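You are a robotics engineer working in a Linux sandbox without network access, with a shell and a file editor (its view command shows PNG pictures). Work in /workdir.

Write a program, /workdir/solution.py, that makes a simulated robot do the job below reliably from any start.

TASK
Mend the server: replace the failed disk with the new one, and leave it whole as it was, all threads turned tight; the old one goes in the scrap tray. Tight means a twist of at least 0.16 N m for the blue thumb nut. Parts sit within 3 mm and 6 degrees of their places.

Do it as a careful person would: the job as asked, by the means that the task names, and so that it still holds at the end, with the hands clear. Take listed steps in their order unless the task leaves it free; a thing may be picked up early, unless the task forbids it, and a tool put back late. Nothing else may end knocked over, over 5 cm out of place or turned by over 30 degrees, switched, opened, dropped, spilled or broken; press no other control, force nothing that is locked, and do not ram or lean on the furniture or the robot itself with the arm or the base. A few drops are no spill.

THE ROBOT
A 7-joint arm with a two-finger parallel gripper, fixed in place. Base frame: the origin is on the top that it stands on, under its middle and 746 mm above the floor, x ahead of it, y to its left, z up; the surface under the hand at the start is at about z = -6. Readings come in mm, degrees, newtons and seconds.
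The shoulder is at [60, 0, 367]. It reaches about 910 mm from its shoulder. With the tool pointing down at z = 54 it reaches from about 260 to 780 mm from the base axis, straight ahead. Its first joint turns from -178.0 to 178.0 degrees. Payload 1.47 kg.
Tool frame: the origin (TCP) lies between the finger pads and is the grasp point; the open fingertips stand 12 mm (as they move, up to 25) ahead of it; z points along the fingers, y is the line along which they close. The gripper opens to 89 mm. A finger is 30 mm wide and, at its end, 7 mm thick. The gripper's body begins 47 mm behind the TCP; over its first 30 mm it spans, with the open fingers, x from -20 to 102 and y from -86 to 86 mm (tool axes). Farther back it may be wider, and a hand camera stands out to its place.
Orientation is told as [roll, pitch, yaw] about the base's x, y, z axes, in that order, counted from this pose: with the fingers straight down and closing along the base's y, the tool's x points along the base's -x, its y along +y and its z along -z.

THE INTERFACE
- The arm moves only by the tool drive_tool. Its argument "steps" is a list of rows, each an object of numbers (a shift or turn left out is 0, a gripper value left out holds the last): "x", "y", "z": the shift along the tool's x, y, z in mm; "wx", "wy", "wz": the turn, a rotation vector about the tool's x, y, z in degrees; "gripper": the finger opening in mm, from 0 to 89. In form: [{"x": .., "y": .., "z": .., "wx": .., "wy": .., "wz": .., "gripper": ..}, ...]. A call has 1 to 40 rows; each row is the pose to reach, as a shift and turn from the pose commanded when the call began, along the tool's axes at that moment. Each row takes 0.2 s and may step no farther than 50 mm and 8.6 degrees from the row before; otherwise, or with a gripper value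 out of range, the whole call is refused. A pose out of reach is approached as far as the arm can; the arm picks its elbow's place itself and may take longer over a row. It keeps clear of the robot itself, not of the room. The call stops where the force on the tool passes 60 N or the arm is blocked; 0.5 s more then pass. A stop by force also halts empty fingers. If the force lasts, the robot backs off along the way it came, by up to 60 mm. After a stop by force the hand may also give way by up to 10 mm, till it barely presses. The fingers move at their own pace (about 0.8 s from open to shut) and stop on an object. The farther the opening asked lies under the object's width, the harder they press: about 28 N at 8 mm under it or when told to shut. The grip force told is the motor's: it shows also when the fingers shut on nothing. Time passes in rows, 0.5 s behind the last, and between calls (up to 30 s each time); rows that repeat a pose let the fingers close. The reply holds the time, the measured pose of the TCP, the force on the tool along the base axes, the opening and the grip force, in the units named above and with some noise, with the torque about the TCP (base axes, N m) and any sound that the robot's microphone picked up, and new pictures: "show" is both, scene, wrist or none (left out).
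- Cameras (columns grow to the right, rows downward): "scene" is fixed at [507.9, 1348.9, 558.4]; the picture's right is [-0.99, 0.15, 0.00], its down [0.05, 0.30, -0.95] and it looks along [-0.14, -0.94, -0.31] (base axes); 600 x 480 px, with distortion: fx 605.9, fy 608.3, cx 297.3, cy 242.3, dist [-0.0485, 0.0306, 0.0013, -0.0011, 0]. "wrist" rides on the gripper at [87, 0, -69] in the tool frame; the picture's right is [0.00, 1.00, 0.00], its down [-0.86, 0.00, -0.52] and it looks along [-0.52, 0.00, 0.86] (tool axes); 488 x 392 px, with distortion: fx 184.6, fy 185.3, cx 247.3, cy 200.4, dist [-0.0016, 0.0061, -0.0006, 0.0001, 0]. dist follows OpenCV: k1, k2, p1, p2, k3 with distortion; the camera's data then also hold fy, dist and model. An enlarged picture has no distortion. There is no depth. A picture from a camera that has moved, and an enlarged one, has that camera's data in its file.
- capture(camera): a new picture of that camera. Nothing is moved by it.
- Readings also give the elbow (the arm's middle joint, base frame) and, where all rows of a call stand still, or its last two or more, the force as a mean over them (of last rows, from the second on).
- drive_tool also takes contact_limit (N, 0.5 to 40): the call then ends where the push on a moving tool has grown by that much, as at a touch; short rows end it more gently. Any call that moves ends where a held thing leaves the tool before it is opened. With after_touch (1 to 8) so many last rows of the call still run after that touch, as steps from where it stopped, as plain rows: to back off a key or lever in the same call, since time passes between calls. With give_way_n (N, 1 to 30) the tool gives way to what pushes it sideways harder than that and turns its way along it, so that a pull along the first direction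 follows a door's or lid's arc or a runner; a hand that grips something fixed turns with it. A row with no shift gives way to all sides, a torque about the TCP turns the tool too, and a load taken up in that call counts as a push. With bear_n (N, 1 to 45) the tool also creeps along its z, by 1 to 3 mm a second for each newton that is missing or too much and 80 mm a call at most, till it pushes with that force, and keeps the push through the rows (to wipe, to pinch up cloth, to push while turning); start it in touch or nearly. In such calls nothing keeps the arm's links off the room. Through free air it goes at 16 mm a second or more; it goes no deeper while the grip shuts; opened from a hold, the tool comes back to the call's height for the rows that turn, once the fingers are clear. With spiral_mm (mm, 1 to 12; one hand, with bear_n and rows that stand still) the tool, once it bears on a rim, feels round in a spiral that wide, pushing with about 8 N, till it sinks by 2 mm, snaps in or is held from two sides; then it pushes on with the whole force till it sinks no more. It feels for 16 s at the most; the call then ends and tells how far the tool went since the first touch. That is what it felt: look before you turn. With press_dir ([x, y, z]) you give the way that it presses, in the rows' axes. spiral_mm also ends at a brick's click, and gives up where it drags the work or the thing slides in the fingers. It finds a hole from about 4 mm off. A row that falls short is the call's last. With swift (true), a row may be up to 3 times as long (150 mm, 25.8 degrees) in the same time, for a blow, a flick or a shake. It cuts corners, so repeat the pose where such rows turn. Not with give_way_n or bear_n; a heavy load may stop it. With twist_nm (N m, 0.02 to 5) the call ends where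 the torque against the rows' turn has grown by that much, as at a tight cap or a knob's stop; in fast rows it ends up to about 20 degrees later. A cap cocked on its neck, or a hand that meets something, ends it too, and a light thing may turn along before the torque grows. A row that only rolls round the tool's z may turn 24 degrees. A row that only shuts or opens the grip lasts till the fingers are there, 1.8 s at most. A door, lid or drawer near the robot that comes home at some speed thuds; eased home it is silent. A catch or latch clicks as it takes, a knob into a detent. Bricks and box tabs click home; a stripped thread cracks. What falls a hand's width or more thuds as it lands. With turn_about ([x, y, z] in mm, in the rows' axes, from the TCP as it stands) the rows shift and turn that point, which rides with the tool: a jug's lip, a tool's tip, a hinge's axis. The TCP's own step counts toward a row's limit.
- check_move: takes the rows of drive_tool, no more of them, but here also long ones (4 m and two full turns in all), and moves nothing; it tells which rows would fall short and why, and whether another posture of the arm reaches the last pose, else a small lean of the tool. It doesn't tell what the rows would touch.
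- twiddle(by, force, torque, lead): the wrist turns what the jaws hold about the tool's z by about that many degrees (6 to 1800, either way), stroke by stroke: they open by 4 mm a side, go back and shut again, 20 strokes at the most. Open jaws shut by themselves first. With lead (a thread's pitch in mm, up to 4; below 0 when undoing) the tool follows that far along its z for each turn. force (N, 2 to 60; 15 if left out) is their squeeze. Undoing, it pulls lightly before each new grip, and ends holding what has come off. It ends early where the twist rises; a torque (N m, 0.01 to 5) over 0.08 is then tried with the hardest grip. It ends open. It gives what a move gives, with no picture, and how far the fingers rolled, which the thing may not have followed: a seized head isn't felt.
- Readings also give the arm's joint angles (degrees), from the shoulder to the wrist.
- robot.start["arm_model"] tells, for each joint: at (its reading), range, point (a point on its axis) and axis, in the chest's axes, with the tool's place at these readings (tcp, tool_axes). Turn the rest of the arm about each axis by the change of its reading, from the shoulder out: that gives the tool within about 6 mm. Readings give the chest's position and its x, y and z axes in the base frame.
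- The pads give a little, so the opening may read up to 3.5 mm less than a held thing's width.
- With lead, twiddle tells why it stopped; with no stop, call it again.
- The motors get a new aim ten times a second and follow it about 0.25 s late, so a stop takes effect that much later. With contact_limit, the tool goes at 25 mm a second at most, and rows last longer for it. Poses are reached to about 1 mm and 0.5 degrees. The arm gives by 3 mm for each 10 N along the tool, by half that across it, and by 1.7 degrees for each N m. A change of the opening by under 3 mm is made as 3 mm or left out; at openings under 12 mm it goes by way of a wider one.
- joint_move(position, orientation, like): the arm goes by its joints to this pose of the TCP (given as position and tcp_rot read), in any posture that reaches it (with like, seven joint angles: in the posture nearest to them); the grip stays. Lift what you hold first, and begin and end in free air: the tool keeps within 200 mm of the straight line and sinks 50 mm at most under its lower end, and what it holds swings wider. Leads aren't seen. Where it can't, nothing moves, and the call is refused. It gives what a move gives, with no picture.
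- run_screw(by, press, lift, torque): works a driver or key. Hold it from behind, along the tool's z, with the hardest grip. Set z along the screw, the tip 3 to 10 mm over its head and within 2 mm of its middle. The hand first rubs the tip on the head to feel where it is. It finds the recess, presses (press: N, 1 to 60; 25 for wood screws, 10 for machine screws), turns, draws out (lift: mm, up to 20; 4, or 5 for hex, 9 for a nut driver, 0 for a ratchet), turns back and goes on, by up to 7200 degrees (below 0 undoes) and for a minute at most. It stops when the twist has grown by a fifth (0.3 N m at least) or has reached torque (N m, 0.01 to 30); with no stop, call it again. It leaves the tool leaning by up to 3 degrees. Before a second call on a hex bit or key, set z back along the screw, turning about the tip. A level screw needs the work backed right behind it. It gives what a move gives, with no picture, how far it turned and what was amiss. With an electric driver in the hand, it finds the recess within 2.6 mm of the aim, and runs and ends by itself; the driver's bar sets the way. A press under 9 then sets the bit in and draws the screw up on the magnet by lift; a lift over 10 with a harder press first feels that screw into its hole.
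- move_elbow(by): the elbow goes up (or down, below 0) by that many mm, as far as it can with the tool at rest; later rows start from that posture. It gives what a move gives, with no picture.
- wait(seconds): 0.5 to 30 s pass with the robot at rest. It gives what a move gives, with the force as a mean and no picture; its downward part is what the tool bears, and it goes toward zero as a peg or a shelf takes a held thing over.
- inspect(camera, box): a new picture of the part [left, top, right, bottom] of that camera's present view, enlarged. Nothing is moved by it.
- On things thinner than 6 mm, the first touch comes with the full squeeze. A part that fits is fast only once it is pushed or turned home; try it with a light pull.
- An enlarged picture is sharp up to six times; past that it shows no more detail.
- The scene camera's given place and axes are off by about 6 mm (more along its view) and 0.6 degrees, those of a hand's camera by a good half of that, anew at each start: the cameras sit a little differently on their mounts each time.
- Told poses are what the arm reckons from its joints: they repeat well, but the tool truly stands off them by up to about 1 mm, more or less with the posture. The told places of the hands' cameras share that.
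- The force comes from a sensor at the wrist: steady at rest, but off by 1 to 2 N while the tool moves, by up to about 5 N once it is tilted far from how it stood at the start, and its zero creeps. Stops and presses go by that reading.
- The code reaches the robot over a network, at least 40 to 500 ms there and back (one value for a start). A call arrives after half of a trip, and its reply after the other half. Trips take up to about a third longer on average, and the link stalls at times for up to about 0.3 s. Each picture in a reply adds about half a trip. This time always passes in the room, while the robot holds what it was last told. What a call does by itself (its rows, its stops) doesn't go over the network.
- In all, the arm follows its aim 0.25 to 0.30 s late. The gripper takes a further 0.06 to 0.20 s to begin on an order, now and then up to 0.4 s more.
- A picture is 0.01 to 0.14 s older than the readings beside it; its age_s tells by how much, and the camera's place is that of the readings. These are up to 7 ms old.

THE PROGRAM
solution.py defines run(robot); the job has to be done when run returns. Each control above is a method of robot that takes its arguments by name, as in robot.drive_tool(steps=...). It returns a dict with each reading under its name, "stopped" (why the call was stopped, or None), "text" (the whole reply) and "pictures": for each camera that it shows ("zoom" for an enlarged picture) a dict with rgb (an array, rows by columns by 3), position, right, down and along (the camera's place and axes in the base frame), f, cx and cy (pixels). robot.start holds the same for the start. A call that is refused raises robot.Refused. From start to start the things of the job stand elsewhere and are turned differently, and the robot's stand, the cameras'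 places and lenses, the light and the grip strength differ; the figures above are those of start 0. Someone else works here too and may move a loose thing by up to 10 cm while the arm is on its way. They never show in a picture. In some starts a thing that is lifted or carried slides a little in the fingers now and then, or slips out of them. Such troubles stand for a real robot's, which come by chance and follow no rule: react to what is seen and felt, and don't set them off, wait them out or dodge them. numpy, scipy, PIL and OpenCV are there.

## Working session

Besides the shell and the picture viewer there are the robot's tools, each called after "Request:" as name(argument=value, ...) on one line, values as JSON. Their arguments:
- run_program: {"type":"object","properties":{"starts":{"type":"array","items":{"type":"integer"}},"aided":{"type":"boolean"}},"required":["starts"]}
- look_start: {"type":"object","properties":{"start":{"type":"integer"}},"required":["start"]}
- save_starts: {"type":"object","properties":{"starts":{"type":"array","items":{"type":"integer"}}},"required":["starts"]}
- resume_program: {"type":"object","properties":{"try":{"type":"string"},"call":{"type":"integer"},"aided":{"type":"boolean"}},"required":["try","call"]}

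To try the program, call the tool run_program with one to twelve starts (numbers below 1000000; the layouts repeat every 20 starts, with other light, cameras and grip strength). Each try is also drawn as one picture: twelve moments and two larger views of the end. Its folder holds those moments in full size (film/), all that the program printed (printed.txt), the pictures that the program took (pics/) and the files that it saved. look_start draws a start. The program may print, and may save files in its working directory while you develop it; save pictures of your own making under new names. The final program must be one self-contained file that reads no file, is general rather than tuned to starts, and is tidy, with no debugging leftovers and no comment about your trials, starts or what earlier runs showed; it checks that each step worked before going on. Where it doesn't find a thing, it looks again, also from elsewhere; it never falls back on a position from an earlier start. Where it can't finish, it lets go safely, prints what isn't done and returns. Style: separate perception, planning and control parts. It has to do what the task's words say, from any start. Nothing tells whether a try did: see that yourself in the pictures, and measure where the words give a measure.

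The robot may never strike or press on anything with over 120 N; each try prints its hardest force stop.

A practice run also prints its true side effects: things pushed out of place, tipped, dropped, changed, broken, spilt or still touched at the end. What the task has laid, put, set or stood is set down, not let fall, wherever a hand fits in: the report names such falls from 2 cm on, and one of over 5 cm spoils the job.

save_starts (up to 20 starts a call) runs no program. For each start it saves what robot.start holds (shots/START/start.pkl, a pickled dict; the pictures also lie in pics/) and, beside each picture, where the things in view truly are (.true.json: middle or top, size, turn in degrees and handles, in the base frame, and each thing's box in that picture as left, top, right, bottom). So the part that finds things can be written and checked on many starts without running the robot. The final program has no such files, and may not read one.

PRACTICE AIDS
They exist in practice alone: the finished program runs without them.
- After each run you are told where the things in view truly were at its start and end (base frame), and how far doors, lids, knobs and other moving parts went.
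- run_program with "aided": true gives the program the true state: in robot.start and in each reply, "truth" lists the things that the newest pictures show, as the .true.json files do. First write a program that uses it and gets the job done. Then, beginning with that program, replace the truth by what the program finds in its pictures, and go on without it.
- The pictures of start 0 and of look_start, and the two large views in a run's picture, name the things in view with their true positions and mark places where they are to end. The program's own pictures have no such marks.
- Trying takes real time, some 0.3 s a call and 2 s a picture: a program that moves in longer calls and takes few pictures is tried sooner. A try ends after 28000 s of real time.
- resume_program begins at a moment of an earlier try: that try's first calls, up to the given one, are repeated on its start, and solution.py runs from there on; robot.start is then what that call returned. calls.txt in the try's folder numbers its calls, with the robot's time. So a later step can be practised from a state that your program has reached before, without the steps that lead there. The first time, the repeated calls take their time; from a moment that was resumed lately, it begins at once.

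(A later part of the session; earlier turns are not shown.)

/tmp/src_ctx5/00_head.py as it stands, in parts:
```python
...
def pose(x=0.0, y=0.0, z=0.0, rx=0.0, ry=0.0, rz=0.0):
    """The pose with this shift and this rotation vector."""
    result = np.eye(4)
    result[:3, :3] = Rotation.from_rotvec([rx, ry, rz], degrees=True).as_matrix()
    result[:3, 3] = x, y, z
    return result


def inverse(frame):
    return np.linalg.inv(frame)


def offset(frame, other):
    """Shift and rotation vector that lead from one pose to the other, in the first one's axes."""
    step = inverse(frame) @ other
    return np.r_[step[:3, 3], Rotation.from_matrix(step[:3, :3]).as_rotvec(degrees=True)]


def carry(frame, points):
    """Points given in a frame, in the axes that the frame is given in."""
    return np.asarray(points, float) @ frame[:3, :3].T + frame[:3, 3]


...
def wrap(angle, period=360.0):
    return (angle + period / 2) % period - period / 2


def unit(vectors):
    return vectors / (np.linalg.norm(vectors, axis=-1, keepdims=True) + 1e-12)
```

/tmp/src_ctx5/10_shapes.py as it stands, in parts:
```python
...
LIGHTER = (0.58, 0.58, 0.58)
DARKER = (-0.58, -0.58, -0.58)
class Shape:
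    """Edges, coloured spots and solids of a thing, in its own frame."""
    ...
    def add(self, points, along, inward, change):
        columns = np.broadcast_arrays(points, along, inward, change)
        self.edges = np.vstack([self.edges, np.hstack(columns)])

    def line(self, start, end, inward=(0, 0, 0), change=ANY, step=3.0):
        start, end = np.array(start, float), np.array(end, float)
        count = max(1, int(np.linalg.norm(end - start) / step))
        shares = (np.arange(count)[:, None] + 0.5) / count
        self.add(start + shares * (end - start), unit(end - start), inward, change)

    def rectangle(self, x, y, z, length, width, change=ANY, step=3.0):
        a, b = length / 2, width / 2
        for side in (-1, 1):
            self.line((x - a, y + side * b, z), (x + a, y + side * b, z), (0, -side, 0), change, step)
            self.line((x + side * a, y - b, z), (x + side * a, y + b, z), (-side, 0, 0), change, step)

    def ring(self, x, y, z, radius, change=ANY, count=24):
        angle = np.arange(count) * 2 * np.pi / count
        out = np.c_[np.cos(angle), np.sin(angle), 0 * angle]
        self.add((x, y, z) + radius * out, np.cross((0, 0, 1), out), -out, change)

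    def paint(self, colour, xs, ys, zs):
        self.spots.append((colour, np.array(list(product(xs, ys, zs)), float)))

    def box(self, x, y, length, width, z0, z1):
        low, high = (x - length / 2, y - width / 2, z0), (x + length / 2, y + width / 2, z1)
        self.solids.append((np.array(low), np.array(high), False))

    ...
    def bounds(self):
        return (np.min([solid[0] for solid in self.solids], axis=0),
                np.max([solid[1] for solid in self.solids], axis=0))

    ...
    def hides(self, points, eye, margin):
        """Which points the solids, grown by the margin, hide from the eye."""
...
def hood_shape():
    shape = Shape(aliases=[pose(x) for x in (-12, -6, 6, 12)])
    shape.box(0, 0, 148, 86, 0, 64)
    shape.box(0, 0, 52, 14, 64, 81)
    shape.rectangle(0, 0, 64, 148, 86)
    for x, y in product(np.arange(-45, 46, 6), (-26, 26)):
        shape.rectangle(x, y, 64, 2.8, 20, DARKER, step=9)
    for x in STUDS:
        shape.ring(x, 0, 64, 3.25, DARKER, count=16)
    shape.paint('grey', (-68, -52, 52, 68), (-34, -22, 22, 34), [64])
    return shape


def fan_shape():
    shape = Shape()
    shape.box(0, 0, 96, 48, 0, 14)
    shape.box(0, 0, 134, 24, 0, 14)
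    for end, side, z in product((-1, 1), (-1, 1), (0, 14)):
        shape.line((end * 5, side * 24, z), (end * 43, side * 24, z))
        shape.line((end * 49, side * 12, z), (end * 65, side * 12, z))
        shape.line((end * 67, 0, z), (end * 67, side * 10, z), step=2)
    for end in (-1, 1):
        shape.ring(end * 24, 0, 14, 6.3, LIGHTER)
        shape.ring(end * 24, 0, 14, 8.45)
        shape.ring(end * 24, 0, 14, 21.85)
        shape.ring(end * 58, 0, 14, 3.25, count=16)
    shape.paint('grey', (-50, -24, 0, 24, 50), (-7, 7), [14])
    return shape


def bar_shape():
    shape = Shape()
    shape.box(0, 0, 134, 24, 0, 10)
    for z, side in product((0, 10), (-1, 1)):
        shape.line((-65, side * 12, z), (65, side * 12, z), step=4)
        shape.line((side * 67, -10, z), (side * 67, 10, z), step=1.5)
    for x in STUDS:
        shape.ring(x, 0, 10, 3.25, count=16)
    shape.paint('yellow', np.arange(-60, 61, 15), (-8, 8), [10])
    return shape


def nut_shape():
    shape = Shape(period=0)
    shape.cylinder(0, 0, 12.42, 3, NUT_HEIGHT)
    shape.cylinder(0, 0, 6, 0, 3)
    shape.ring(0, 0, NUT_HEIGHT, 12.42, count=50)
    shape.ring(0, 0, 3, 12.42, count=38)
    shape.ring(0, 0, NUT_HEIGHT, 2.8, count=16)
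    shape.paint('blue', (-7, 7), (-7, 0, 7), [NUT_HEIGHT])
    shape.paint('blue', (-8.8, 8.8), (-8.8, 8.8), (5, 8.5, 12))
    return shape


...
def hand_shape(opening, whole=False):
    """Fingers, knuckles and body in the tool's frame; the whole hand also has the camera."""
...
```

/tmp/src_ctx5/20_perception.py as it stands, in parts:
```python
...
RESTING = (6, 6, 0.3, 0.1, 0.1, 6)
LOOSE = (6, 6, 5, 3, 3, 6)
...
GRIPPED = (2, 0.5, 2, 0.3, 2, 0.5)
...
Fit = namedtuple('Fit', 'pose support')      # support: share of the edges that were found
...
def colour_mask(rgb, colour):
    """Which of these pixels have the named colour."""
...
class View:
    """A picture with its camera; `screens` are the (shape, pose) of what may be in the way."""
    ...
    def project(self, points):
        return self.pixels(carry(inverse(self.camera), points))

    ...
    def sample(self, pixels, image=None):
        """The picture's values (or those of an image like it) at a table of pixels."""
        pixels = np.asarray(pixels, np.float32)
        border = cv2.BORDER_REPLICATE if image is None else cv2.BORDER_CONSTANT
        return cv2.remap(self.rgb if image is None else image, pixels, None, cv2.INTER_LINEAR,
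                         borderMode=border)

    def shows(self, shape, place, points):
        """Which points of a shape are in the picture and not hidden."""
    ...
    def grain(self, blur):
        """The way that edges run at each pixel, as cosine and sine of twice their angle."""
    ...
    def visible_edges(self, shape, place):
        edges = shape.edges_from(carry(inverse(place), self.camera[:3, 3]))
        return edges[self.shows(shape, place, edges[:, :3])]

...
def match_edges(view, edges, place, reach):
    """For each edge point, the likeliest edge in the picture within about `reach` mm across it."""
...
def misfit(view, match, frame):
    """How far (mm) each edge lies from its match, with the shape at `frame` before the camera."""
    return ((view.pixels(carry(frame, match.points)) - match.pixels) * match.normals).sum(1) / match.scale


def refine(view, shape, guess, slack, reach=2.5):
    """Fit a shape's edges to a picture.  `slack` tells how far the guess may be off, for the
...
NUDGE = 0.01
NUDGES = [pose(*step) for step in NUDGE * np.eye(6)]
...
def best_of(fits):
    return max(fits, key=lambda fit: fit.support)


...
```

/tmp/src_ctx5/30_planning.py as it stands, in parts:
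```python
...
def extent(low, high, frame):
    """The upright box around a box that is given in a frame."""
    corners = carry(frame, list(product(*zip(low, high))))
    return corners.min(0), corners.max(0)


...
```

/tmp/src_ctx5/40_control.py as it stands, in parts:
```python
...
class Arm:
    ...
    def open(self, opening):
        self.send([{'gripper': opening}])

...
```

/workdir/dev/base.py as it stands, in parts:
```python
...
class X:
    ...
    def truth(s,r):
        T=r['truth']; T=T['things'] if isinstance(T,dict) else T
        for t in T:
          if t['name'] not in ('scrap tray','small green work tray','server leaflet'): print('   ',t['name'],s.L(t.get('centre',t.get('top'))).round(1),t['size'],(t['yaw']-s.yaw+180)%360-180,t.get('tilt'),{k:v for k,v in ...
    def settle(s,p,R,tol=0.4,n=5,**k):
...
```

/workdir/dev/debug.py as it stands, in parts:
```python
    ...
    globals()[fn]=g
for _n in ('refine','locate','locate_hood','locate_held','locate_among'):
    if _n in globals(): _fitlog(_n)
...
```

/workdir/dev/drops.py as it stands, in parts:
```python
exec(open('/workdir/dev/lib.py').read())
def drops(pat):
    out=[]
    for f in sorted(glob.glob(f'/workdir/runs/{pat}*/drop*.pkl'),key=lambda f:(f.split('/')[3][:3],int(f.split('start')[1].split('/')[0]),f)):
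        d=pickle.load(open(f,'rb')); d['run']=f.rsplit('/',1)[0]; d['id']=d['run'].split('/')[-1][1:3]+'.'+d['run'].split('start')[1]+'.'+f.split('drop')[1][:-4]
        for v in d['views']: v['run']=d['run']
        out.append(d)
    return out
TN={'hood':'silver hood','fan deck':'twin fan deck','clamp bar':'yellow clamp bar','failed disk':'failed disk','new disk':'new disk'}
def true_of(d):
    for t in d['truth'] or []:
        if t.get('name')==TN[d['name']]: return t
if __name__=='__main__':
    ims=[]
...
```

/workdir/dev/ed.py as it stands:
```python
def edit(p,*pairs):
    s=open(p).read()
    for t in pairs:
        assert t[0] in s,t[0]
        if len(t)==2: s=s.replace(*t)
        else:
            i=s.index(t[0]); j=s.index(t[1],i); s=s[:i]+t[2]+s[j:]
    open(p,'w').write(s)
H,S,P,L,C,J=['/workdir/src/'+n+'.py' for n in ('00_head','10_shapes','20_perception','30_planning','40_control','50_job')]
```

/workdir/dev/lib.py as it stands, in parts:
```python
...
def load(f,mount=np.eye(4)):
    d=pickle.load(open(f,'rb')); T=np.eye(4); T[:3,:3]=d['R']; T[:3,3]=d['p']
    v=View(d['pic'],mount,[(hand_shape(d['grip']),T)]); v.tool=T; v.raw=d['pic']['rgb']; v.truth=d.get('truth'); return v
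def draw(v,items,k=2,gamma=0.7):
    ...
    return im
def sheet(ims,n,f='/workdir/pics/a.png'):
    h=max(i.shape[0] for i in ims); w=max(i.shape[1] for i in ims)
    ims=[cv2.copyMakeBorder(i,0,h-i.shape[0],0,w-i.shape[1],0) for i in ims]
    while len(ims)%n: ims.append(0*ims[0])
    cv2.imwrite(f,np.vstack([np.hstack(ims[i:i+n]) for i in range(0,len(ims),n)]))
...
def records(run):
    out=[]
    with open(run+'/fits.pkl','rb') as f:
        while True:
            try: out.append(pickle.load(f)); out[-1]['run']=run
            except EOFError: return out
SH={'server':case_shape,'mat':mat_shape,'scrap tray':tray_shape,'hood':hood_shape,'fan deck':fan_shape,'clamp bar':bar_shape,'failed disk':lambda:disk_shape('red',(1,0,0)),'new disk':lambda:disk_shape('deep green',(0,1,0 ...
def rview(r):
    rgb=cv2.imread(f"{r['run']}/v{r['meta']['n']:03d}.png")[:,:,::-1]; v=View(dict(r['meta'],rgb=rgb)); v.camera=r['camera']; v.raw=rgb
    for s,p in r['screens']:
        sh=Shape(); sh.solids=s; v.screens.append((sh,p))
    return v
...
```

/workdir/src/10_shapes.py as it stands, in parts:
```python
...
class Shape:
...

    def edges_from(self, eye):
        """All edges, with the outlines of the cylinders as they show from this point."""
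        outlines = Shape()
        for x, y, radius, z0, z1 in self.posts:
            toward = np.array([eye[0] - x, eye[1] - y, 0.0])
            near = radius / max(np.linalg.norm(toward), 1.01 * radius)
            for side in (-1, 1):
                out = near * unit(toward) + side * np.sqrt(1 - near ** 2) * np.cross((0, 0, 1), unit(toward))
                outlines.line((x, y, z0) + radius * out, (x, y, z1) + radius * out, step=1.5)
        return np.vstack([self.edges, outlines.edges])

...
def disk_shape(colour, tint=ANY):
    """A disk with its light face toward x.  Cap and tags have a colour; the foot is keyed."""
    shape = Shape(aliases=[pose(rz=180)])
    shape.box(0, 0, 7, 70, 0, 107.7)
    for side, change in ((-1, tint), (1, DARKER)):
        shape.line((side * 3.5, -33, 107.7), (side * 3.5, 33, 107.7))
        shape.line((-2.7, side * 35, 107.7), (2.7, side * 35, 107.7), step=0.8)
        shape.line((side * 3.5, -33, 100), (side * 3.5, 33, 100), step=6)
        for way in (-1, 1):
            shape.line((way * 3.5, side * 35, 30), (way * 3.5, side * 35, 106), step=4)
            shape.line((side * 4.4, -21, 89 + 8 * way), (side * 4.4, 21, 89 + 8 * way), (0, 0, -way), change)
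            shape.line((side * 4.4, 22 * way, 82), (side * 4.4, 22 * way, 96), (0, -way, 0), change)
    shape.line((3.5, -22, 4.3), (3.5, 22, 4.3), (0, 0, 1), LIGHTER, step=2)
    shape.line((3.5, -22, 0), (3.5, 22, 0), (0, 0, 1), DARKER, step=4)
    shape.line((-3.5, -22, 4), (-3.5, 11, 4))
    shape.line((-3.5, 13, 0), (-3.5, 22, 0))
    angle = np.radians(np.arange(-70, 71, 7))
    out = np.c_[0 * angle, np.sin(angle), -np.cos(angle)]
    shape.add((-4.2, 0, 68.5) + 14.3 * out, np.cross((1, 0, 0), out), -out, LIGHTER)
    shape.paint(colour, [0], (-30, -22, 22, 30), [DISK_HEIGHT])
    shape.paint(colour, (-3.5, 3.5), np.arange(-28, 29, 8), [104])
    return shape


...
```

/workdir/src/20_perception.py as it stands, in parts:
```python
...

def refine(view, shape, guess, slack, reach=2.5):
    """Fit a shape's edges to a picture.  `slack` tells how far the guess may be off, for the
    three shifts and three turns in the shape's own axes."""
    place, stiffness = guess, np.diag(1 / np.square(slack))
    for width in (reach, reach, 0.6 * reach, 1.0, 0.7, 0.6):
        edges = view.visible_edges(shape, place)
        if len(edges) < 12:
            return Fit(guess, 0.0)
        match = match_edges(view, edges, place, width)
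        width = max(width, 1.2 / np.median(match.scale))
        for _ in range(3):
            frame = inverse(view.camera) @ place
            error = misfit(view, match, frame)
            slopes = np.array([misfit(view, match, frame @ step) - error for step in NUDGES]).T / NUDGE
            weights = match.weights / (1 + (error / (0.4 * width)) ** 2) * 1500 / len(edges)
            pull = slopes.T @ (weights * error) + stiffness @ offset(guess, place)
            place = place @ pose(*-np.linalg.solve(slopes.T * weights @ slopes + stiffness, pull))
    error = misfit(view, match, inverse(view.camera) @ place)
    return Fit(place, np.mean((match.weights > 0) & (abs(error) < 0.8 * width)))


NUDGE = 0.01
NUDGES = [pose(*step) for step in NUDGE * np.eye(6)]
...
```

```bash
cd /workdir && python3 - <<'E'
exec(open('dev/lib.py').read())
D=pickle.load(open('runs/024_start0/hand.pkl','rb')); ims=[]
for k,ax in ((0,0),(2,1),(4,1),(6,1)):
    pic,tool,g=D[k]; v=View(pic); s=2.2
    us=np.arange(-130 if ax==0 else -100,130 if ax==0 else 100,1/s); zs=np.arange(-320,40,1/s)
    P=np.zeros((len(zs),len(us),3)); P[...,ax]=us; P[...,2]=zs[:,None]
    im=cv2.remap(pic['rgb'],v.project(carry(tool,P)).astype('f4'),None,cv2.INTER_CUBIC)[:,:,::-1]; im=(255*(im/255.)**.6).astype('u1').copy()
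    for u in range(-120,121,20):
        x=int((u-us[0])*s); cv2.line(im,(x,0),(x,900),(0,200,0) if u else (0,0,255),1) if u%40==0 else None; cv2.putText(im,str(u),(x-10,im.shape[0]-4),0,.33,(0,255,255))
    for z in range(-300,41,20):
        y=int((z-zs[0])*s); cv2.line(im,(0,y),(12 if z%100 else 900,y),(0,200,0),1); cv2.putText(im,str(z),(14,y+3),0,.33,(0,255,255))
    for lo,hi,_ in hand_shape(g,True).solids: cv2.rectangle(im,(int((lo[ax]-us[0])*s),int((lo[2]-zs[0])*s)),(int((hi[ax]-us[0])*s),int((hi[2]-zs[0])*s)),(255,80,0),1)
    ims.append(im)
cv2.imwrite('pics/a.png',np.hstack(ims))
import json
for f in sorted(glob.glob('/workdir/shots/*/pics/000_scene.true.json')):
    T={t['name']:t for t in [v for v in json.load(open(f)).values() if isinstance(v,list)][0]}
    if 'server leaflet' in T:
        h=T['silver hood']; l=T['server leaflet']; S=pose(*h['centre'][:2],rz=h['yaw']); print(carry(inverse(S),l['centre']).round(),l['size'],wrap(l['yaw']-h['yaw']),l['tilt'],inverse(S)[:2,3].round())
E
```

```text
[-59. 289. 124.] [420.0, 193.0, 265.0] -4.0 0 [-420. -313.]
[ 35. 308. 129.] [420.0, 193.0, 265.0] 5.0 0 [ 502. -141.]
[-17. 313. 130.] [420.0, 193.0, 265.0] -3.0 0 [ 425. -265.]
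[ -1. 297. 131.] [420.0, 193.0, 265.0] 6.0 0 [ 449. -124.]
[-59. 278. 132.] [420.0, 193.0, 265.0] 3.0 0 [ 498. -166.]
[-87. 306. 129.] [420.0, 193.0, 265.0] -2.0 0 [-460. -232.]
```

View /workdir/pics/a.png

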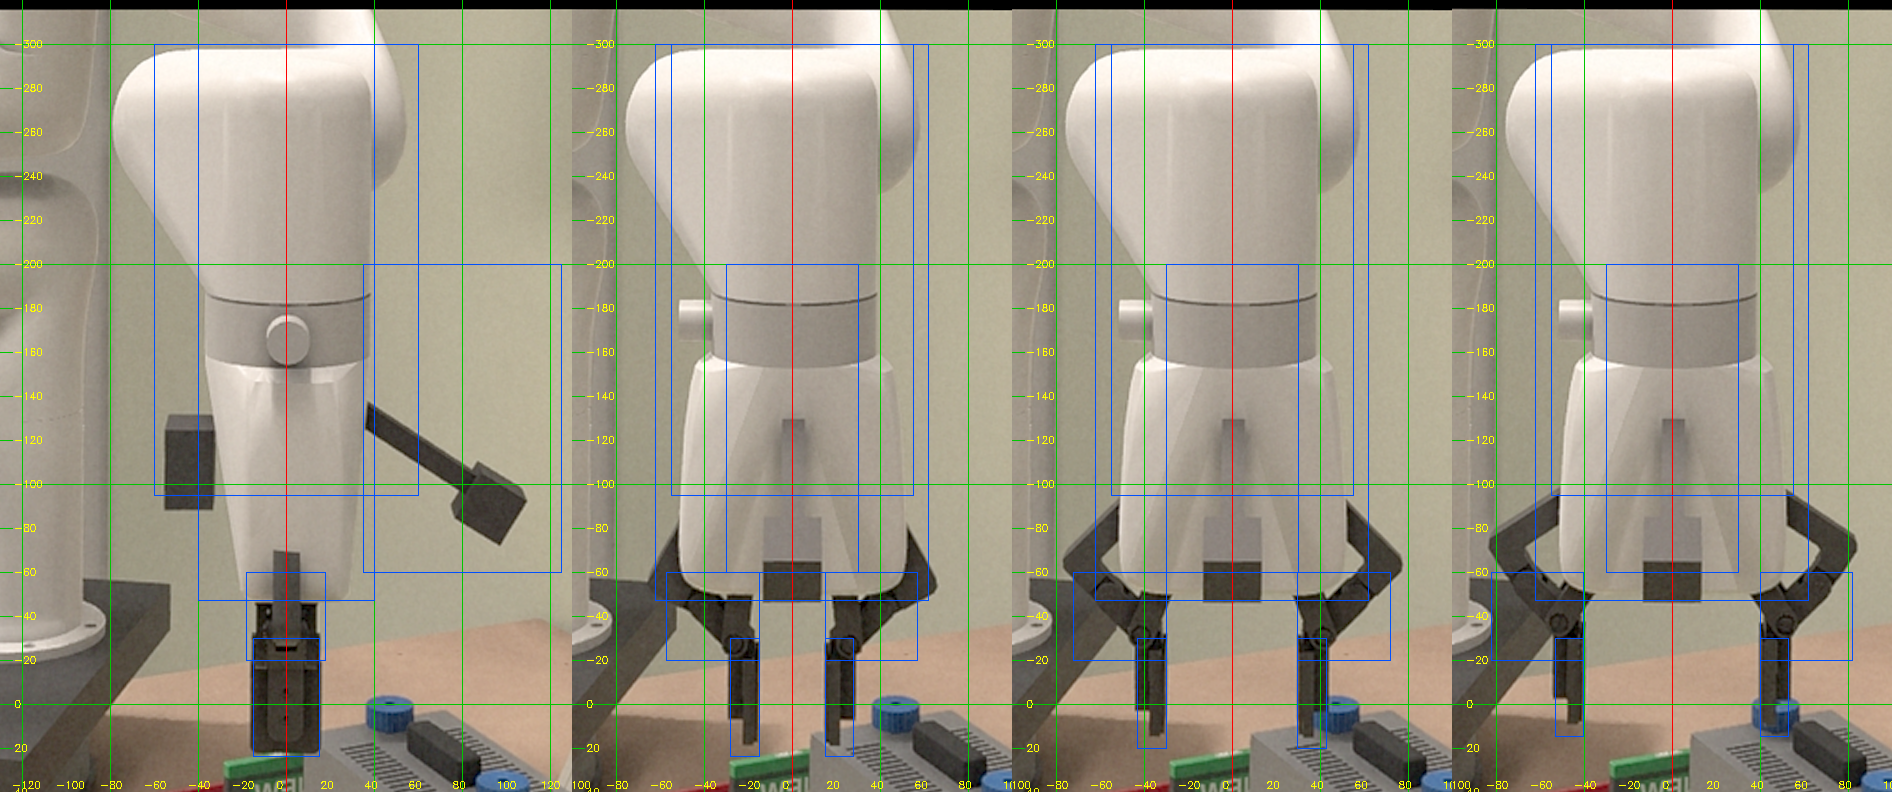

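```bash
cd /workdir
cat > dev/t11.py <<'E'
exec(open('/workdir/dev/lib.py').read())
def rect(r,P,xs,ys,s):
    v=rview(r); X,Y=np.meshgrid(np.arange(-xs,xs,1/s),np.arange(ys,-ys,-1/s)); im=cv2.remap(v.raw,v.project(carry(P,np.dstack([X,Y,0*X]))).astype('f4'),None,cv2.INTER_CUBIC)[:,:,::-1]
    im=(255*(im/255.)**.6).astype('u1').copy()
    for x in range(-xs//10*10,xs,10): cv2.line(im,(int((x+xs)*s),0),(int((x+xs)*s),8),(0,0,255)); cv2.putText(im,str(x),(int((x+xs)*s)-8,20),0,.35,(0,0,255))
    for y in range(-ys//10*10,ys,10): cv2.line(im,(0,int((ys-y)*s)),(8,int((ys-y)*s)),(0,0,255)); cv2.putText(im,str(y),(10,int((ys-y)*s)+4),0,.35,(0,0,255))
    return im
if __name__=='__main__':
    b=[r for r in records('runs/023_start8') if r['name']=='clamp bar']; f=[r for r in records('runs/023_start2') if r['name']=='fan deck']; n=[r for r in records('runs/023_start8') if r['name']=='new disk']
    for r in (b[-1],b[-2],f[-1]): print(r['meta']['n'],r['support'],offset(r['server'],r['pose']),rview(r).raw.shape)
    s=[r for r in records('runs/023_start2') if r['name']=='mat'][0]
    sheet([rect(b[-2],b[-2]['pose']@pose(z=10),75,35,6),rect(f[-1],f[-1]['pose']@pose(z=14),75,35,6),rect(n[0],n[0]['pose']@pose(z=28,rz=90),75,35,6),rect(f[-1],f[-1]['server']@pose(0,46,30,rx=90),100,46,4.5)],2)
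E
python3 dev/t11.py; tail -32 runs/023_start8/log.txt | grep -E 'STOP|locate' | cut -c1-200
```

```text
104 0.837037037037037 [ 115.7  -176.07   -9.96   -0.56    2.52   -7.28] (392, 488, 3)
103 0.8270676691729323 [ 115.29 -176.78  -11.2    -0.02    2.69   -7.49] (392, 488, 3)
41 0.7481751824817519 [ 1.23 84.21  0.33  0.05 -0.01  0.55] (392, 488, 3)
  625.4     locate_among v099 clamp bar sup 0.89 at [ 115.7 -176.   -10.9   -7.3    2.8] d [-0.31 -0.25 -6.81 -0.16  3.02  0.03] 0.8s
  628.0     locate_among v100 server sup 0.89 at [ 0.1  0.1 -0.  -0.   0. ] d [ 0.1   0.06 -0.03 -0.01 -0.01 -0.  ] 0.2s
  630.5     locate_among v101 clamp bar sup 0.87 at [ 115.3 -175.9  -10.9   -7.4    2.8] d [-0.25  0.11  0.04 -0.    0.01 -0.02] 0.4s
  633.0     locate_among v102 clamp bar sup 0.84 at [ 115.7 -176.1  -11.1   -7.3    2.7] d [ 0.38 -0.09 -0.21  0.09 -0.08  0.06] 0.4s
  635.7     locate_among v103 clamp bar sup 0.83 at [ 115.3 -176.8  -11.2   -7.5    2.7] d [-0.29 -0.77 -0.12 -0.   -0.04 -0.2 ] 0.4s
  638.2     send 6 {'x': -0.3, 'y': 0.8, 'z': 16.3} {'contact_limit': 5} -> [ 116.8 -176.8   20.3   -7.4    2.9] F [-0.1, 0.4, 0.1] Tz 0.0 g 35.6 j -52 46 -6 105 9 33 2 STOP 6: touch 
  644.6     locate_among v104 clamp bar sup 0.84 at [ 115.7 -176.1  -10.    -7.3    2.6] d [ 0.32  0.75 -5.85 -0.61  2.71  0.21] 0.9s
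```

View /workdir/pics/a.png

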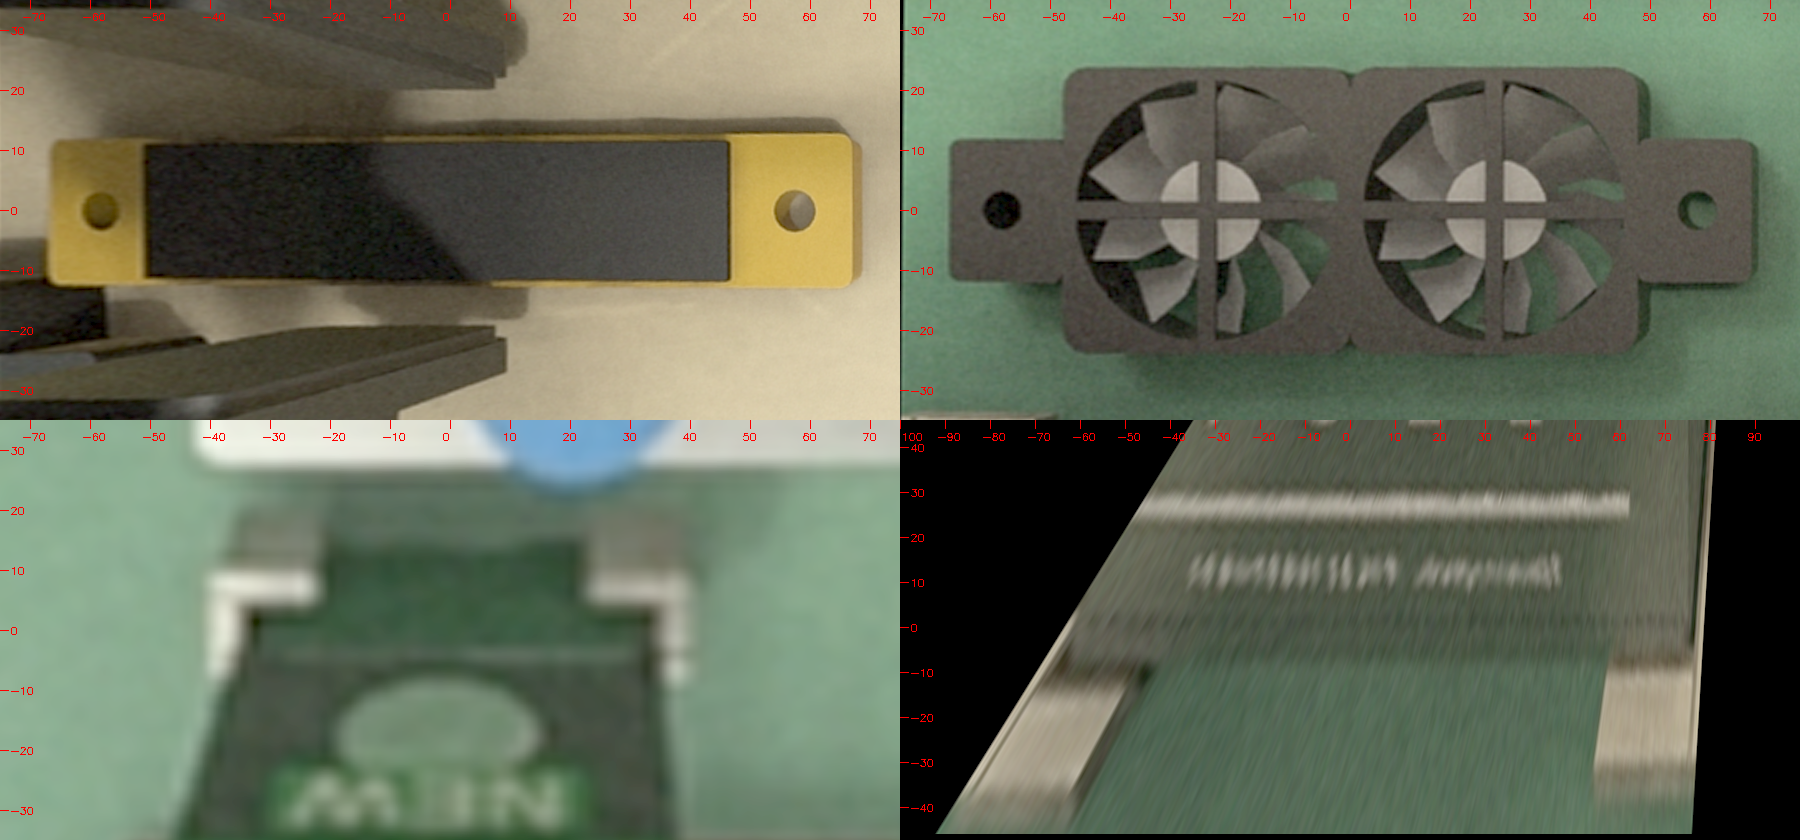

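```bash
cd /workdir && python3 - <<'E'
exec(open('/workdir/dev/ed.py').read())
edit(S,("""    shape.rectangle(0, 0, 64, 148, 86)
    for x, y in product(np""","""    shape.rectangle(0, 0, 64, 148, 86)
    shape.rectangle(0, 0, 0, 148, 86, step=5)
    for x, y in product((-74, 74), (-43, 43)):
        shape.line((x, y, 0), (x, y, 64), step=5)
    for x, y in product(np"""),
("""    shape.paint('grey', (-68, -52, 52, 68), (-34, -22, 22, 34), [64])
""","""    shape.paint('grey', (-68, -52, 52, 68), (-34, -22, 22, 34), [64])
    shape.paint('grey', (-50, 0, 50), (-20, 20), [0])
"""),
("""        shape.ring(end * 24, 0, 14, 21.85)
        shape.ring(end * 58, 0, 14, 3.25, count=16)
    shape.paint('grey', (-50, -24, 0, 24, 50), (-7, 7), [14])
""","""        for z in (0, 14):
            shape.ring(end * 24, 0, z, 21.85)
            shape.ring(end * 58, 0, z, 3.25, count=16)
        for side, way in product((-1, 1), repeat=2):     # the struts under the hub
            shape.line((end * 24 + 2 * way, 1.5 * side, 0), (end * 24 + 9 * way, 1.5 * side, 0),
                       (0, -side, 0), DARKER, step=2)
            shape.line((end * 24 + 1.5 * side, 2 * way, 0), (end * 24 + 1.5 * side, 9 * way, 0),
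                       (-side, 0, 0), DARKER, step=2)
    shape.paint('grey', (-50, -24, 0, 24, 50), (-7, 7), (0, 14))
"""),
("def bar_shape():","def nut_shape():",'''def bar_shape():
    shape = Shape()
    shape.box(0, 0, 134, 24, 2, 10)
    shape.box(0, 0, 96, 22, 0, 2)
    for z in (2, 10):
        for side in (-1, 1):
            shape.line((-65, side * 12, z), (65, side * 12, z), step=4)
            shape.line((side * 67, -10, z), (side * 67, 10, z), step=1.5)
            shape.ring(side * 58, 0, z, 3.25, count=16)
    shape.rectangle(0, 0, 0, 96, 22, DARKER)
    shape.paint('yellow', np.arange(-60, 61, 15), (-8, 8), [10])
    shape.paint('yellow', (-63, -53, 53, 63), (-8, 8), [2])
    shape.paint('grey', np.arange(-40, 41, 20), (-6, 6), [0])
    return shape


'''))
E
cat dev/ed.py; cat dev/t10.py; sed -n '/^def bar_shape/,/^def disk/p' src/10_shapes.py | head -24
cat > dev/t12.py <<'E'
# refit recorded fits with the current shapes: support and pose change
exec(open('/workdir/dev/lib.py').read())
import collections
res=collections.defaultdict(list)
for run in glob.glob('runs/022*'):
    for r in records(run):
        if r['name'] in sys.argv[1:] and r['support']>.68 and r['fn'] in('locate_among','locate_held'):
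            v=rview(r); f=refine(v,SH[r['name']](),r['pose'],GRIPPED if r['fn']=='locate_held' else RESTING)
            res[r['name'],r['fn']].append([r['support'],f.support,*abs(offset(r['pose'],f.pose))])
for k,a in res.items():
    a=np.array(a); print(k,len(a),'old',np.percentile(a[:,0],(0,10,50)),'new',np.percentile(a[:,1],(0,10,50)),'move',a[:,2:].max(0))
E
python3 dev/t12.py hood 'fan deck' 'clamp bar'
```

```text
def edit(p,*pairs):
    s=open(p).read()
    for t in pairs:
        assert t[0] in s,t[0]
        if len(t)==2: s=s.replace(*t)
        else:
            i=s.index(t[0]); j=s.index(t[1],i); s=s[:i]+t[2]+s[j:]
    open(p,'w').write(s)
H,S,P,L,C,J=['/workdir/src/'+n+'.py' for n in ('00_head','10_shapes','20_perception','30_planning','40_control','50_job')]
exec(open('/workdir/dev/lib.py').read())
from collections import defaultdict
S=defaultdict(list)
for run in sorted(sum([glob.glob('runs/'+a+'*') for a in sys.argv[1:]],[])):
    for r in records(run): S[r['name'].replace('first ','').replace('second ','')+' '+r['fn']].append((round(float(r['support']),2),run[5:].replace('start','')+':%d'%r['meta']['n']))
for k,v in sorted(S.items()):
    v=sorted(x for x in v if x[0]>=.5); print(k,len(v),'med',v[len(v)//2][0] if v else '',*[f'{a}@{b}' for a,b in v[:4]])
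def bar_shape():
    shape = Shape()
    shape.box(0, 0, 134, 24, 2, 10)
    shape.box(0, 0, 96, 22, 0, 2)
    for z in (2, 10):
        for side in (-1, 1):
            shape.line((-65, side * 12, z), (65, side * 12, z), step=4)
            shape.line((side * 67, -10, z), (side * 67, 10, z), step=1.5)
            shape.ring(side * 58, 0, z, 3.25, count=16)
    shape.rectangle(0, 0, 0, 96, 22, DARKER)
    shape.paint('yellow', np.arange(-60, 61, 15), (-8, 8), [10])
    shape.paint('yellow', (-63, -53, 53, 63), (-8, 8), [2])
    shape.paint('grey', np.arange(-40, 41, 20), (-6, 6), [0])
    return shape


def nut_shape():
    shape = Shape(period=0)
    shape.cylinder(0, 0, 12.42, 3, NUT_HEIGHT)
    shape.cylinder(0, 0, 6, 0, 3)
    shape.ring(0, 0, NUT_HEIGHT, 12.42, count=50)
    shape.ring(0, 0, 3, 12.42, count=38)
    shape.ring(0, 0, NUT_HEIGHT, 2.8, count=16)
    shape.paint('blue', (-7, 7), (-7, 0, 7), [NUT_HEIGHT])
('hood', 'locate_among') 238 old [0.98 0.99 1.  ] new [0.96 0.97 0.98] move [0.19 0.05 0.18 0.05 0.14 0.02]
('hood', 'locate_held') 48 old [0.94 0.99 1.  ] new [0.95 0.98 0.99] move [0.15 0.1  0.04 0.1  0.09 0.03]
('fan deck', 'locate_among') 96 old [0.9  0.94 0.97] new [0.9  0.94 0.97] move [0.24 0.01 0.4  0.01 0.06 0.01]
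('fan deck', 'locate_held') 47 old [0.93 0.94 0.97] new [0.93 0.94 0.97] move [0.01 0.03 0.01 0.11 0.01 0.01]
('clamp bar', 'locate_among') 96 old [0.84 0.89 0.94] new [0.83 0.89 0.94] move [0.24 0.01 0.3  0.01 0.07 0.01]
('clamp bar', 'locate_held') 48 old [0.9  0.95 0.99] new [0.9  0.98 1.  ] move [0.32 0.02 0.37 0.1  0.29 0.01]
```

```bash
cd /workdir && cat > dev/hunt_src.py <<'E'

def likeness(view, shape, places, blur):
    """How well a picture, blurred by so many mm, shows a shape at each of many poses."""
    frames = (inverse(view.camera) @ places).astype(np.float32)
    turns, shifts = frames[:, :3, :3], frames[:, :3, 3:]
    ways = unit(np.array([way for way in product((-3, -1, 0, 1, 3), repeat=3) if 3 in np.abs(way)]))
    nearest = (np.einsum('nij,ni->nj', turns, turns @ shape.middle() + shifts[..., 0]) @ ways.T).argmin(1)
    sigma = max(0.7 * blur * view.focal / np.median(abs(shifts[:, 2])), 0.5)

    def spread(points):
        """Where points show, on the plane 1 before the camera, and whether they face it."""
        local = turns @ points.T.astype(np.float32) + shifts
        facing = np.array([~shape.hides(points, shape.middle() + 400 * way, -0.15) for way in ways])
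        flat = local[:, :2] / np.maximum(local[:, 2:], 1)
        return flat, flat.transpose(0, 2, 1) * np.float32(view.focal) + view.centre.astype(np.float32), facing[nearest]

    edges = shape.edges[np.linspace(0, len(shape.edges) - 1, int(min(len(shape.edges), 60 + 300 / blur ** 2))).astype(int)]
    flat, pixels, facing = spread(edges[:, :3])
    along = turns @ edges[:, 3:6].T.astype(np.float32)
    across, down = (along[:, :2] - flat * along[:, 2:]).transpose(1, 0, 2)
    length = np.hypot(across, down) + 1e-6
    met = view.sample(pixels, view.grain(sigma))
    met = (met[..., 0] * (down ** 2 - across ** 2) - met[..., 1] * 2 * across * down) / length
    score = (met * facing).sum(1) / ((length * facing).sum(1) + BIAS * len(edges))
    hits = count = 0
    for colour, points in shape.spots:
        _, pixels, facing = spread(points)
        mask = cv2.GaussianBlur(colour_mask(view.rgb, colour).astype(np.float32), (0, 0), sigma)
        hits, count = hits + (view.sample(pixels, mask) * facing).sum(1), count + facing.sum(1)
    return score + TINT * hits / (count + 1)

BIAS,TINT=0.15,0.4

def locate_anywhere(views, shape, places):
    random = np.random.default_rng(0)

    def scores(places, blur):
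        seen = np.mean([view.shows(Shape(), np.eye(4), (places @ np.r_[shape.middle(), 1])[:, :3]) for view in views], axis=0)
        return (seen > 0) * np.concatenate([sum(likeness(view, shape, some, blur) for view in views)
                               for some in np.array_split(places, len(places) // 30000 + 1)])

    centre = pose(*shape.middle())
    score = scores(places, 7)
    for blur, keep in SCHEDULE:
        places = places[np.argsort(-score)[:keep]]
        tries = random.normal(0, 0.6 * blur, (keep * 12, 6)) * (random.random((keep * 12, 6)) < 0.5)
        tries[::12] = 0
        places = places.repeat(12, 0) @ centre @ poses(tries) @ inverse(centre)
        score = scores(places, blur).reshape(keep, 12)
        places, score = places[12 * np.arange(keep) + score.argmax(1)], score.max(1)
    return places[np.argsort(-score)], -np.sort(-score)

SCHEDULE=((7,2400),(6,2400),(5,2400),(4,1600),(3.5,1000),(3,600),(2.5,400),(2,300),(2,200),(1.5,150),(1.5,100),(1,100),(1,100))

def poses(steps):
    result = np.tile(np.eye(4), (len(steps), 1, 1))
    result[:, :3, :3] = Rotation.from_rotvec(steps[:, 3:], degrees=True).as_matrix()
    result[:, :3, 3] = steps[:, :3]
    return result

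Shape.middle=lambda self: np.mean(self.bounds(), axis=0)

def attitudes(shape):
    out=[]
    for turn in (pose(), pose(ry=90), pose(ry=-90), pose(rx=180), pose(rx=90), pose(rx=-90)):
        low, high = extent(*shape.bounds(), turn)
        out.append(pose(*-(low + high)[:2] / 2, -low[2]) @ turn)
    return out

def scatter(shape, ground, radius, server):
    random = np.random.default_rng(0); n=30000
    flat = ground @ poses(random.uniform(-1, 1, (n, 6)) * (radius, radius, 0, 0, 0, 180))
    out=[flat @ a for a in attitudes(shape)]
    for k in range(2):
        steps=np.c_[random.uniform((-70,-50,90),(70,50,180),(n,3)), Rotation.random(n, random).as_rotvec(degrees=True)]
        out.append(server @ poses(steps) @ pose(*-shape.middle()))
    return np.concatenate(out)
E
cat > dev/t13.py <<'E'
__name__='x'
exec(open('/workdir/dev/drops.py').read()); exec(open('/workdir/dev/hunt_src.py').read())
ims=[]
for d in drops('023'):
    if len(sys.argv)>1 and d['id'][3:] not in sys.argv[1:]: continue
    t=true_of(d); S=d['places']['server']; views=[rview(v) for v in d['views']]; shape=SH[d['name']](); t0=time.time()
    P,sc=locate_anywhere(views,shape,scatter(shape,pose(*d['last'][:2,3],S[2,3]-2),190,S))
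    c=(P@np.r_[shape.middle(),1])[:,:3]; tilt=np.degrees(np.arccos(P[:,2,2].clip(-1,1)))
    ok=(np.linalg.norm(c-t['centre'],axis=1)<6)&(abs(tilt-t['tilt'])<12) if t else np.zeros(len(c),bool)
    print(d['id'],d['name'],'%.0fs'%(time.time()-t0),'score %.2f'%sc[0],'err',(c[0]-t['centre']).round() if t else None,'tilt %.0f'%tilt[0],t and t['tilt'],'first ok',np.argmax(ok) if ok.any() else None,'n ok',ok.sum(),'sup',np.array([refine(v,shape,P[0],LOOSE).support for v in views]),flush=True)
E
python3 dev/t13.py 0.2 1.4 2.2 2.4 3.1 4.4 8.3 9.1 10.2
```

```text
23.0.2 failed disk 9s score 2.92 err [19. 30. -2.] tilt 7 38 first ok 23 n ok 3 sup [0.54 0.37 0.39]
23.1.4 hood 9s score 2.82 err [-2. -0.  1.] tilt 2 0 first ok 0 n ok 14 sup [0.99 0.98 0.98]
23.2.2 fan deck 8s score 2.45 err [-0.  0.  1.] tilt 176 180 first ok 0 n ok 6 sup [0.9  0.74 0.88]
23.2.4 failed disk 9s score 2.35 err [-2.  1. -3.] tilt 62 62 first ok 0 n ok 1 sup [0.61 0.61 0.62]
23.3.1 new disk 9s score 2.93 err [ 2. -3.  5.] tilt 84 85 first ok 1 n ok 16 sup [0.73 0.78 0.75]
23.4.4 new disk 9s score 3.11 err [ 1.  0. -3.] tilt 92 91 first ok 0 n ok 9 sup [0.88 0.82 0.8 ]
23.8.3 clamp bar 11s score 3.22 err [1. 1. 4.] tilt 172 180 first ok 0 n ok 19 sup [0.8  0.9  0.94]
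23.9.1 failed disk 11s score 2.47 err [-1. -2. -4.] tilt 48 49 first ok 0 n ok 5 sup [0.57 0.56 0.55]
23.10.2 new disk 11s score 2.77 err [-8. -1.  7.] tilt 50 38 first ok 11 n ok 2 sup [0.77 0.85 0.88]
```

```bash
cd /workdir && cat > /tmp/a.py <<'E'
__name__='x'
exec(open('/workdir/dev/t11.py').read())
ims=[];seen=set()
for run in sorted(glob.glob('runs/022*')):
    r=[r for r in records(run) if r['name']=='failed disk'][-1]; up=np.sign(r['pose'][2,0])
    if up in seen: continue
    seen.add(up); print(run,r['support'],up)
    F=np.eye(4); F[:3,:3]=np.array([[0,0,1],[0,-up,0],[up,0,0]]).T; F[:3,3]=(3.5*up,0,50)
    ims.append(rect(r,r['pose']@F,65,42,6.5)); ims.append(draw(rview(r),[(SH['failed disk'](),r['pose'])],1.4))
sheet(ims,2)
E
python3 /tmp/a.py
```

```text
runs/022_start20 0.9636363636363636 1.0
```

View /workdir/pics/a.png

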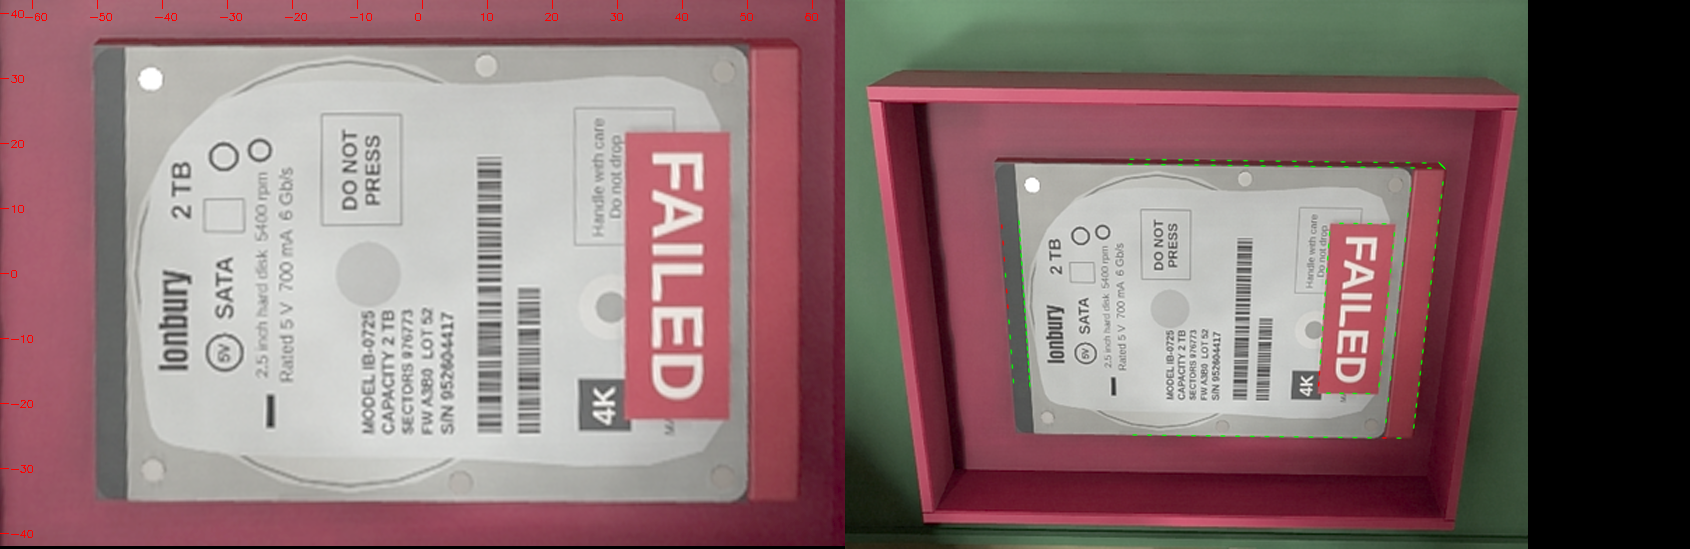

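```bash
cd /workdir && python3 - <<'E'
exec(open('/workdir/dev/ed.py').read())
edit(S,("(way * 3.5, side * 35, 30), (way","(way * 3.5, side * 35, 3), (way"),
("""    shape.line((3.5, -22, 4.3), (3.5, 22, 4.3), (0, 0, 1), LIGHTER, step=2)
    shape.line((3.5, -22, 0), (3.5, 22, 0), (0, 0, 1), DARKER, step=4)
    shape.line((-3.5, -22, 4), (-3.5, 11, 4))
    shape.line((-3.5, 13, 0), (-3.5, 22, 0))
""","""    shape.line((3.5, -33, 4.3), (3.5, 33, 4.3), (0, 0, 1), LIGHTER)
    shape.line((3.5, -33, 0), (3.5, 33, 0), step=4)
    shape.line((-3.5, -22, 4), (-3.5, 11, 4))
    shape.line((-3.5, 13, 0), (-3.5, 33, 0))
"""),
("""    def edges_from(self, eye):""","""    def middle(self):
        return np.mean(self.bounds(), axis=0)

    def edges_from(self, eye):"""))
edit(P,("def refine(view, shape","NUDGE = 0.01",'''def refine(views, shape, guess, slack, reach=2.5):
    """Fit a shape's edges to pictures.  `slack` tells how far the guess may be off, for the
    three shifts and three turns in the shape's own axes."""
    def errors(place):
        return np.concatenate([misfit(view, match, inverse(view.camera) @ place) for view, match in matches])

    place, stiffness = guess, np.diag(1 / np.square(slack))
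    for width in (reach, reach, 0.6 * reach, 1.0, 0.7, 0.6):
        visible = [(view, view.visible_edges(shape, place)) for view in views]
        matches = [(view, match_edges(view, edges, place, width)) for view, edges in visible if len(edges) >= 12]
        if not matches:
            return Fit(guess, 0.0)
        clearness = np.concatenate([match.weights for _, match in matches])
        width = max(width, 1.2 / np.median(matches[0][1].scale))
        for _ in range(3):
            error = errors(place)
            slopes = np.array([errors(place @ step) - error for step in NUDGES]).T / NUDGE
            weights = clearness / (1 + (error / (0.4 * width)) ** 2) * 1500 / len(error)
            pull = slopes.T @ (weights * error) + stiffness @ offset(guess, place)
            place = place @ pose(*-np.linalg.solve(slopes.T * weights @ slopes + stiffness, pull))
    return Fit(place, np.mean((clearness > 0) & (abs(errors(place)) < 0.8 * width)))


'''),("refine(view, shape","refine([view], shape"))
E
sed -i "s/for _n in ('refine','locate',/for _n in ('locate',/" dev/debug.py
sed -i 's/refine(v,/refine([v],/' dev/t12.py
cat >> dev/hunt_src.py <<'E'

def finish(views,shape,places):
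    chosen=[]; corners=np.array(shape.bounds())
    for place in places:
        if all(abs(carry(place,corners)-carry(other,corners)).max()>6 for other in chosen): chosen.append(place)
    fit=best_of(refine(views,shape,place,(9,)*6,4) for place in chosen[:20])
    return best_of(refine(views,shape,fit.pose@alias,(9,)*6) for alias in [np.eye(4),*shape.aliases])
E
cat > dev/t13.py <<'E'
__name__='x'
exec(open('/workdir/dev/drops.py').read()); exec(open('/workdir/dev/hunt_src.py').read())
cv2.setNumThreads(1)
def one(d):
    t=true_of(d); S=d['places']['server']; views=[rview(v) for v in d['views']]; shape=SH[d['name']](); t0=time.time()
    P,sc=locate_anywhere(views,shape,scatter(shape,pose(*d['last'][:2,3],S[2,3]-2),190,S))
    f=finish(views,shape,P); c=carry(f.pose,shape.middle()); tilt=np.degrees(np.arccos(f.pose[2,2].clip(-1,1)))
    return f"{d['id']} {d['name'][:6]} {time.time()-t0:.0f}s sup {f.support:.2f} err {(c-t['centre']).round() if t else None} tilt {tilt:.0f} {t and t['tilt']}"
import multiprocessing as mp,os
D=[d for d in drops('023') if len(sys.argv)==1 or d['id'][3:] in sys.argv[1:]]
k=1 if os.fork()==0 else 0
for d in D[k::2]: print(one(d),flush=True)
if not k: os.wait()
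E
OMP_NUM_THREADS=1 python3 dev/t13.py | sort -V
```

```text
23.0.1 clamp  12s sup 0.99 err [0. 0. 1.] tilt 2 0
23.0.2 failed 11s sup 0.86 err [ 0.  0. -1.] tilt 38 38
23.1.1 new di 11s sup 0.51 err [-15.   7. -84.] tilt 6 8
23.1.2 clamp  13s sup 0.91 err [-0. -1.  2.] tilt 2 0
23.1.3 fan de 11s sup 0.71 err [-1.  0. -1.] tilt 2 0
23.1.4 hood 12s sup 0.84 err [-2. -0.  1.] tilt 0 0
23.2.1 hood 11s sup 1.00 err [ -0.  -1. -15.] tilt 179 0
23.2.2 fan de 10s sup 0.80 err [-0.  0.  1.] tilt 179 180
23.2.3 clamp  12s sup 0.97 err [-0.  0.  2.] tilt 2 0
23.2.4 failed 12s sup 0.59 err [-1.  0. -0.] tilt 61 62
23.3.1 new di 13s sup 0.71 err [ 1. -1. -0.] tilt 85 85
23.4.1 fan de 11s sup 0.53 err [ -80. -132. -147.] tilt 107 0
23.4.2 clamp  12s sup 0.94 err [ 1.  1. -1.] tilt 178 180
23.4.3 failed 12s sup 0.61 err [-2.  5. -1.] tilt 4 0
23.4.4 new di 11s sup 0.86 err [ 0. -0. -7.] tilt 90 91
23.5.1 clamp  12s sup 0.94 err [ 0. -0.  4.] tilt 2 0
23.5.2 fan de 10s sup 0.67 err [0. 0. 1.] tilt 2 0
23.6.1 fan de 10s sup 0.00 err [   4. -155.  -15.] tilt 115 0
23.6.2 clamp  11s sup 0.99 err [-0. -1.  1.] tilt 1 0
23.6.3 failed 11s sup 0.56 err [-2. -2. -2.] tilt 3 1
23.6.4 clamp  11s sup 1.00 err [-0. -1.  1.] tilt 1 0
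23.6.5 fan de 10s sup 0.36 err [-124.  130. -140.] tilt 111 0
23.6.6 hood 11s sup 1.00 err [ -0.  -2. -14.] tilt 177 0
23.7.1 hood 10s sup 0.43 err [142. 172. -88.] tilt 105 0
23.7.2 fan de 10s sup 0.71 err [-0. -0.  1.] tilt 5 3
23.7.3 clamp  11s sup 0.80 err None tilt 176 None
23.7.4 failed 11s sup 0.59 err None tilt 57 None
23.8.1 failed 10s sup 0.58 err [-2. 11.  3.] tilt 13 0
23.8.2 new di 11s sup 0.58 err [ 3.  8. -3.] tilt 7 0
23.8.3 clamp  11s sup 0.81 err [1. 1. 3.] tilt 175 180
23.9.1 failed 12s sup 0.63 err [-1.  0.  2.] tilt 50 49
23.10.1 failed 11s sup 0.56 err [-4. -1.  0.] tilt 8 6
23.10.2 new di 11s sup 0.56 err [ 38.   1. -72.] tilt 8 38
23.11.1 clamp  12s sup 0.92 err [0. 1. 2.] tilt 3 0
23.11.2 failed 7s sup 0.53 err [287. 118.  49.] tilt 7 90
```

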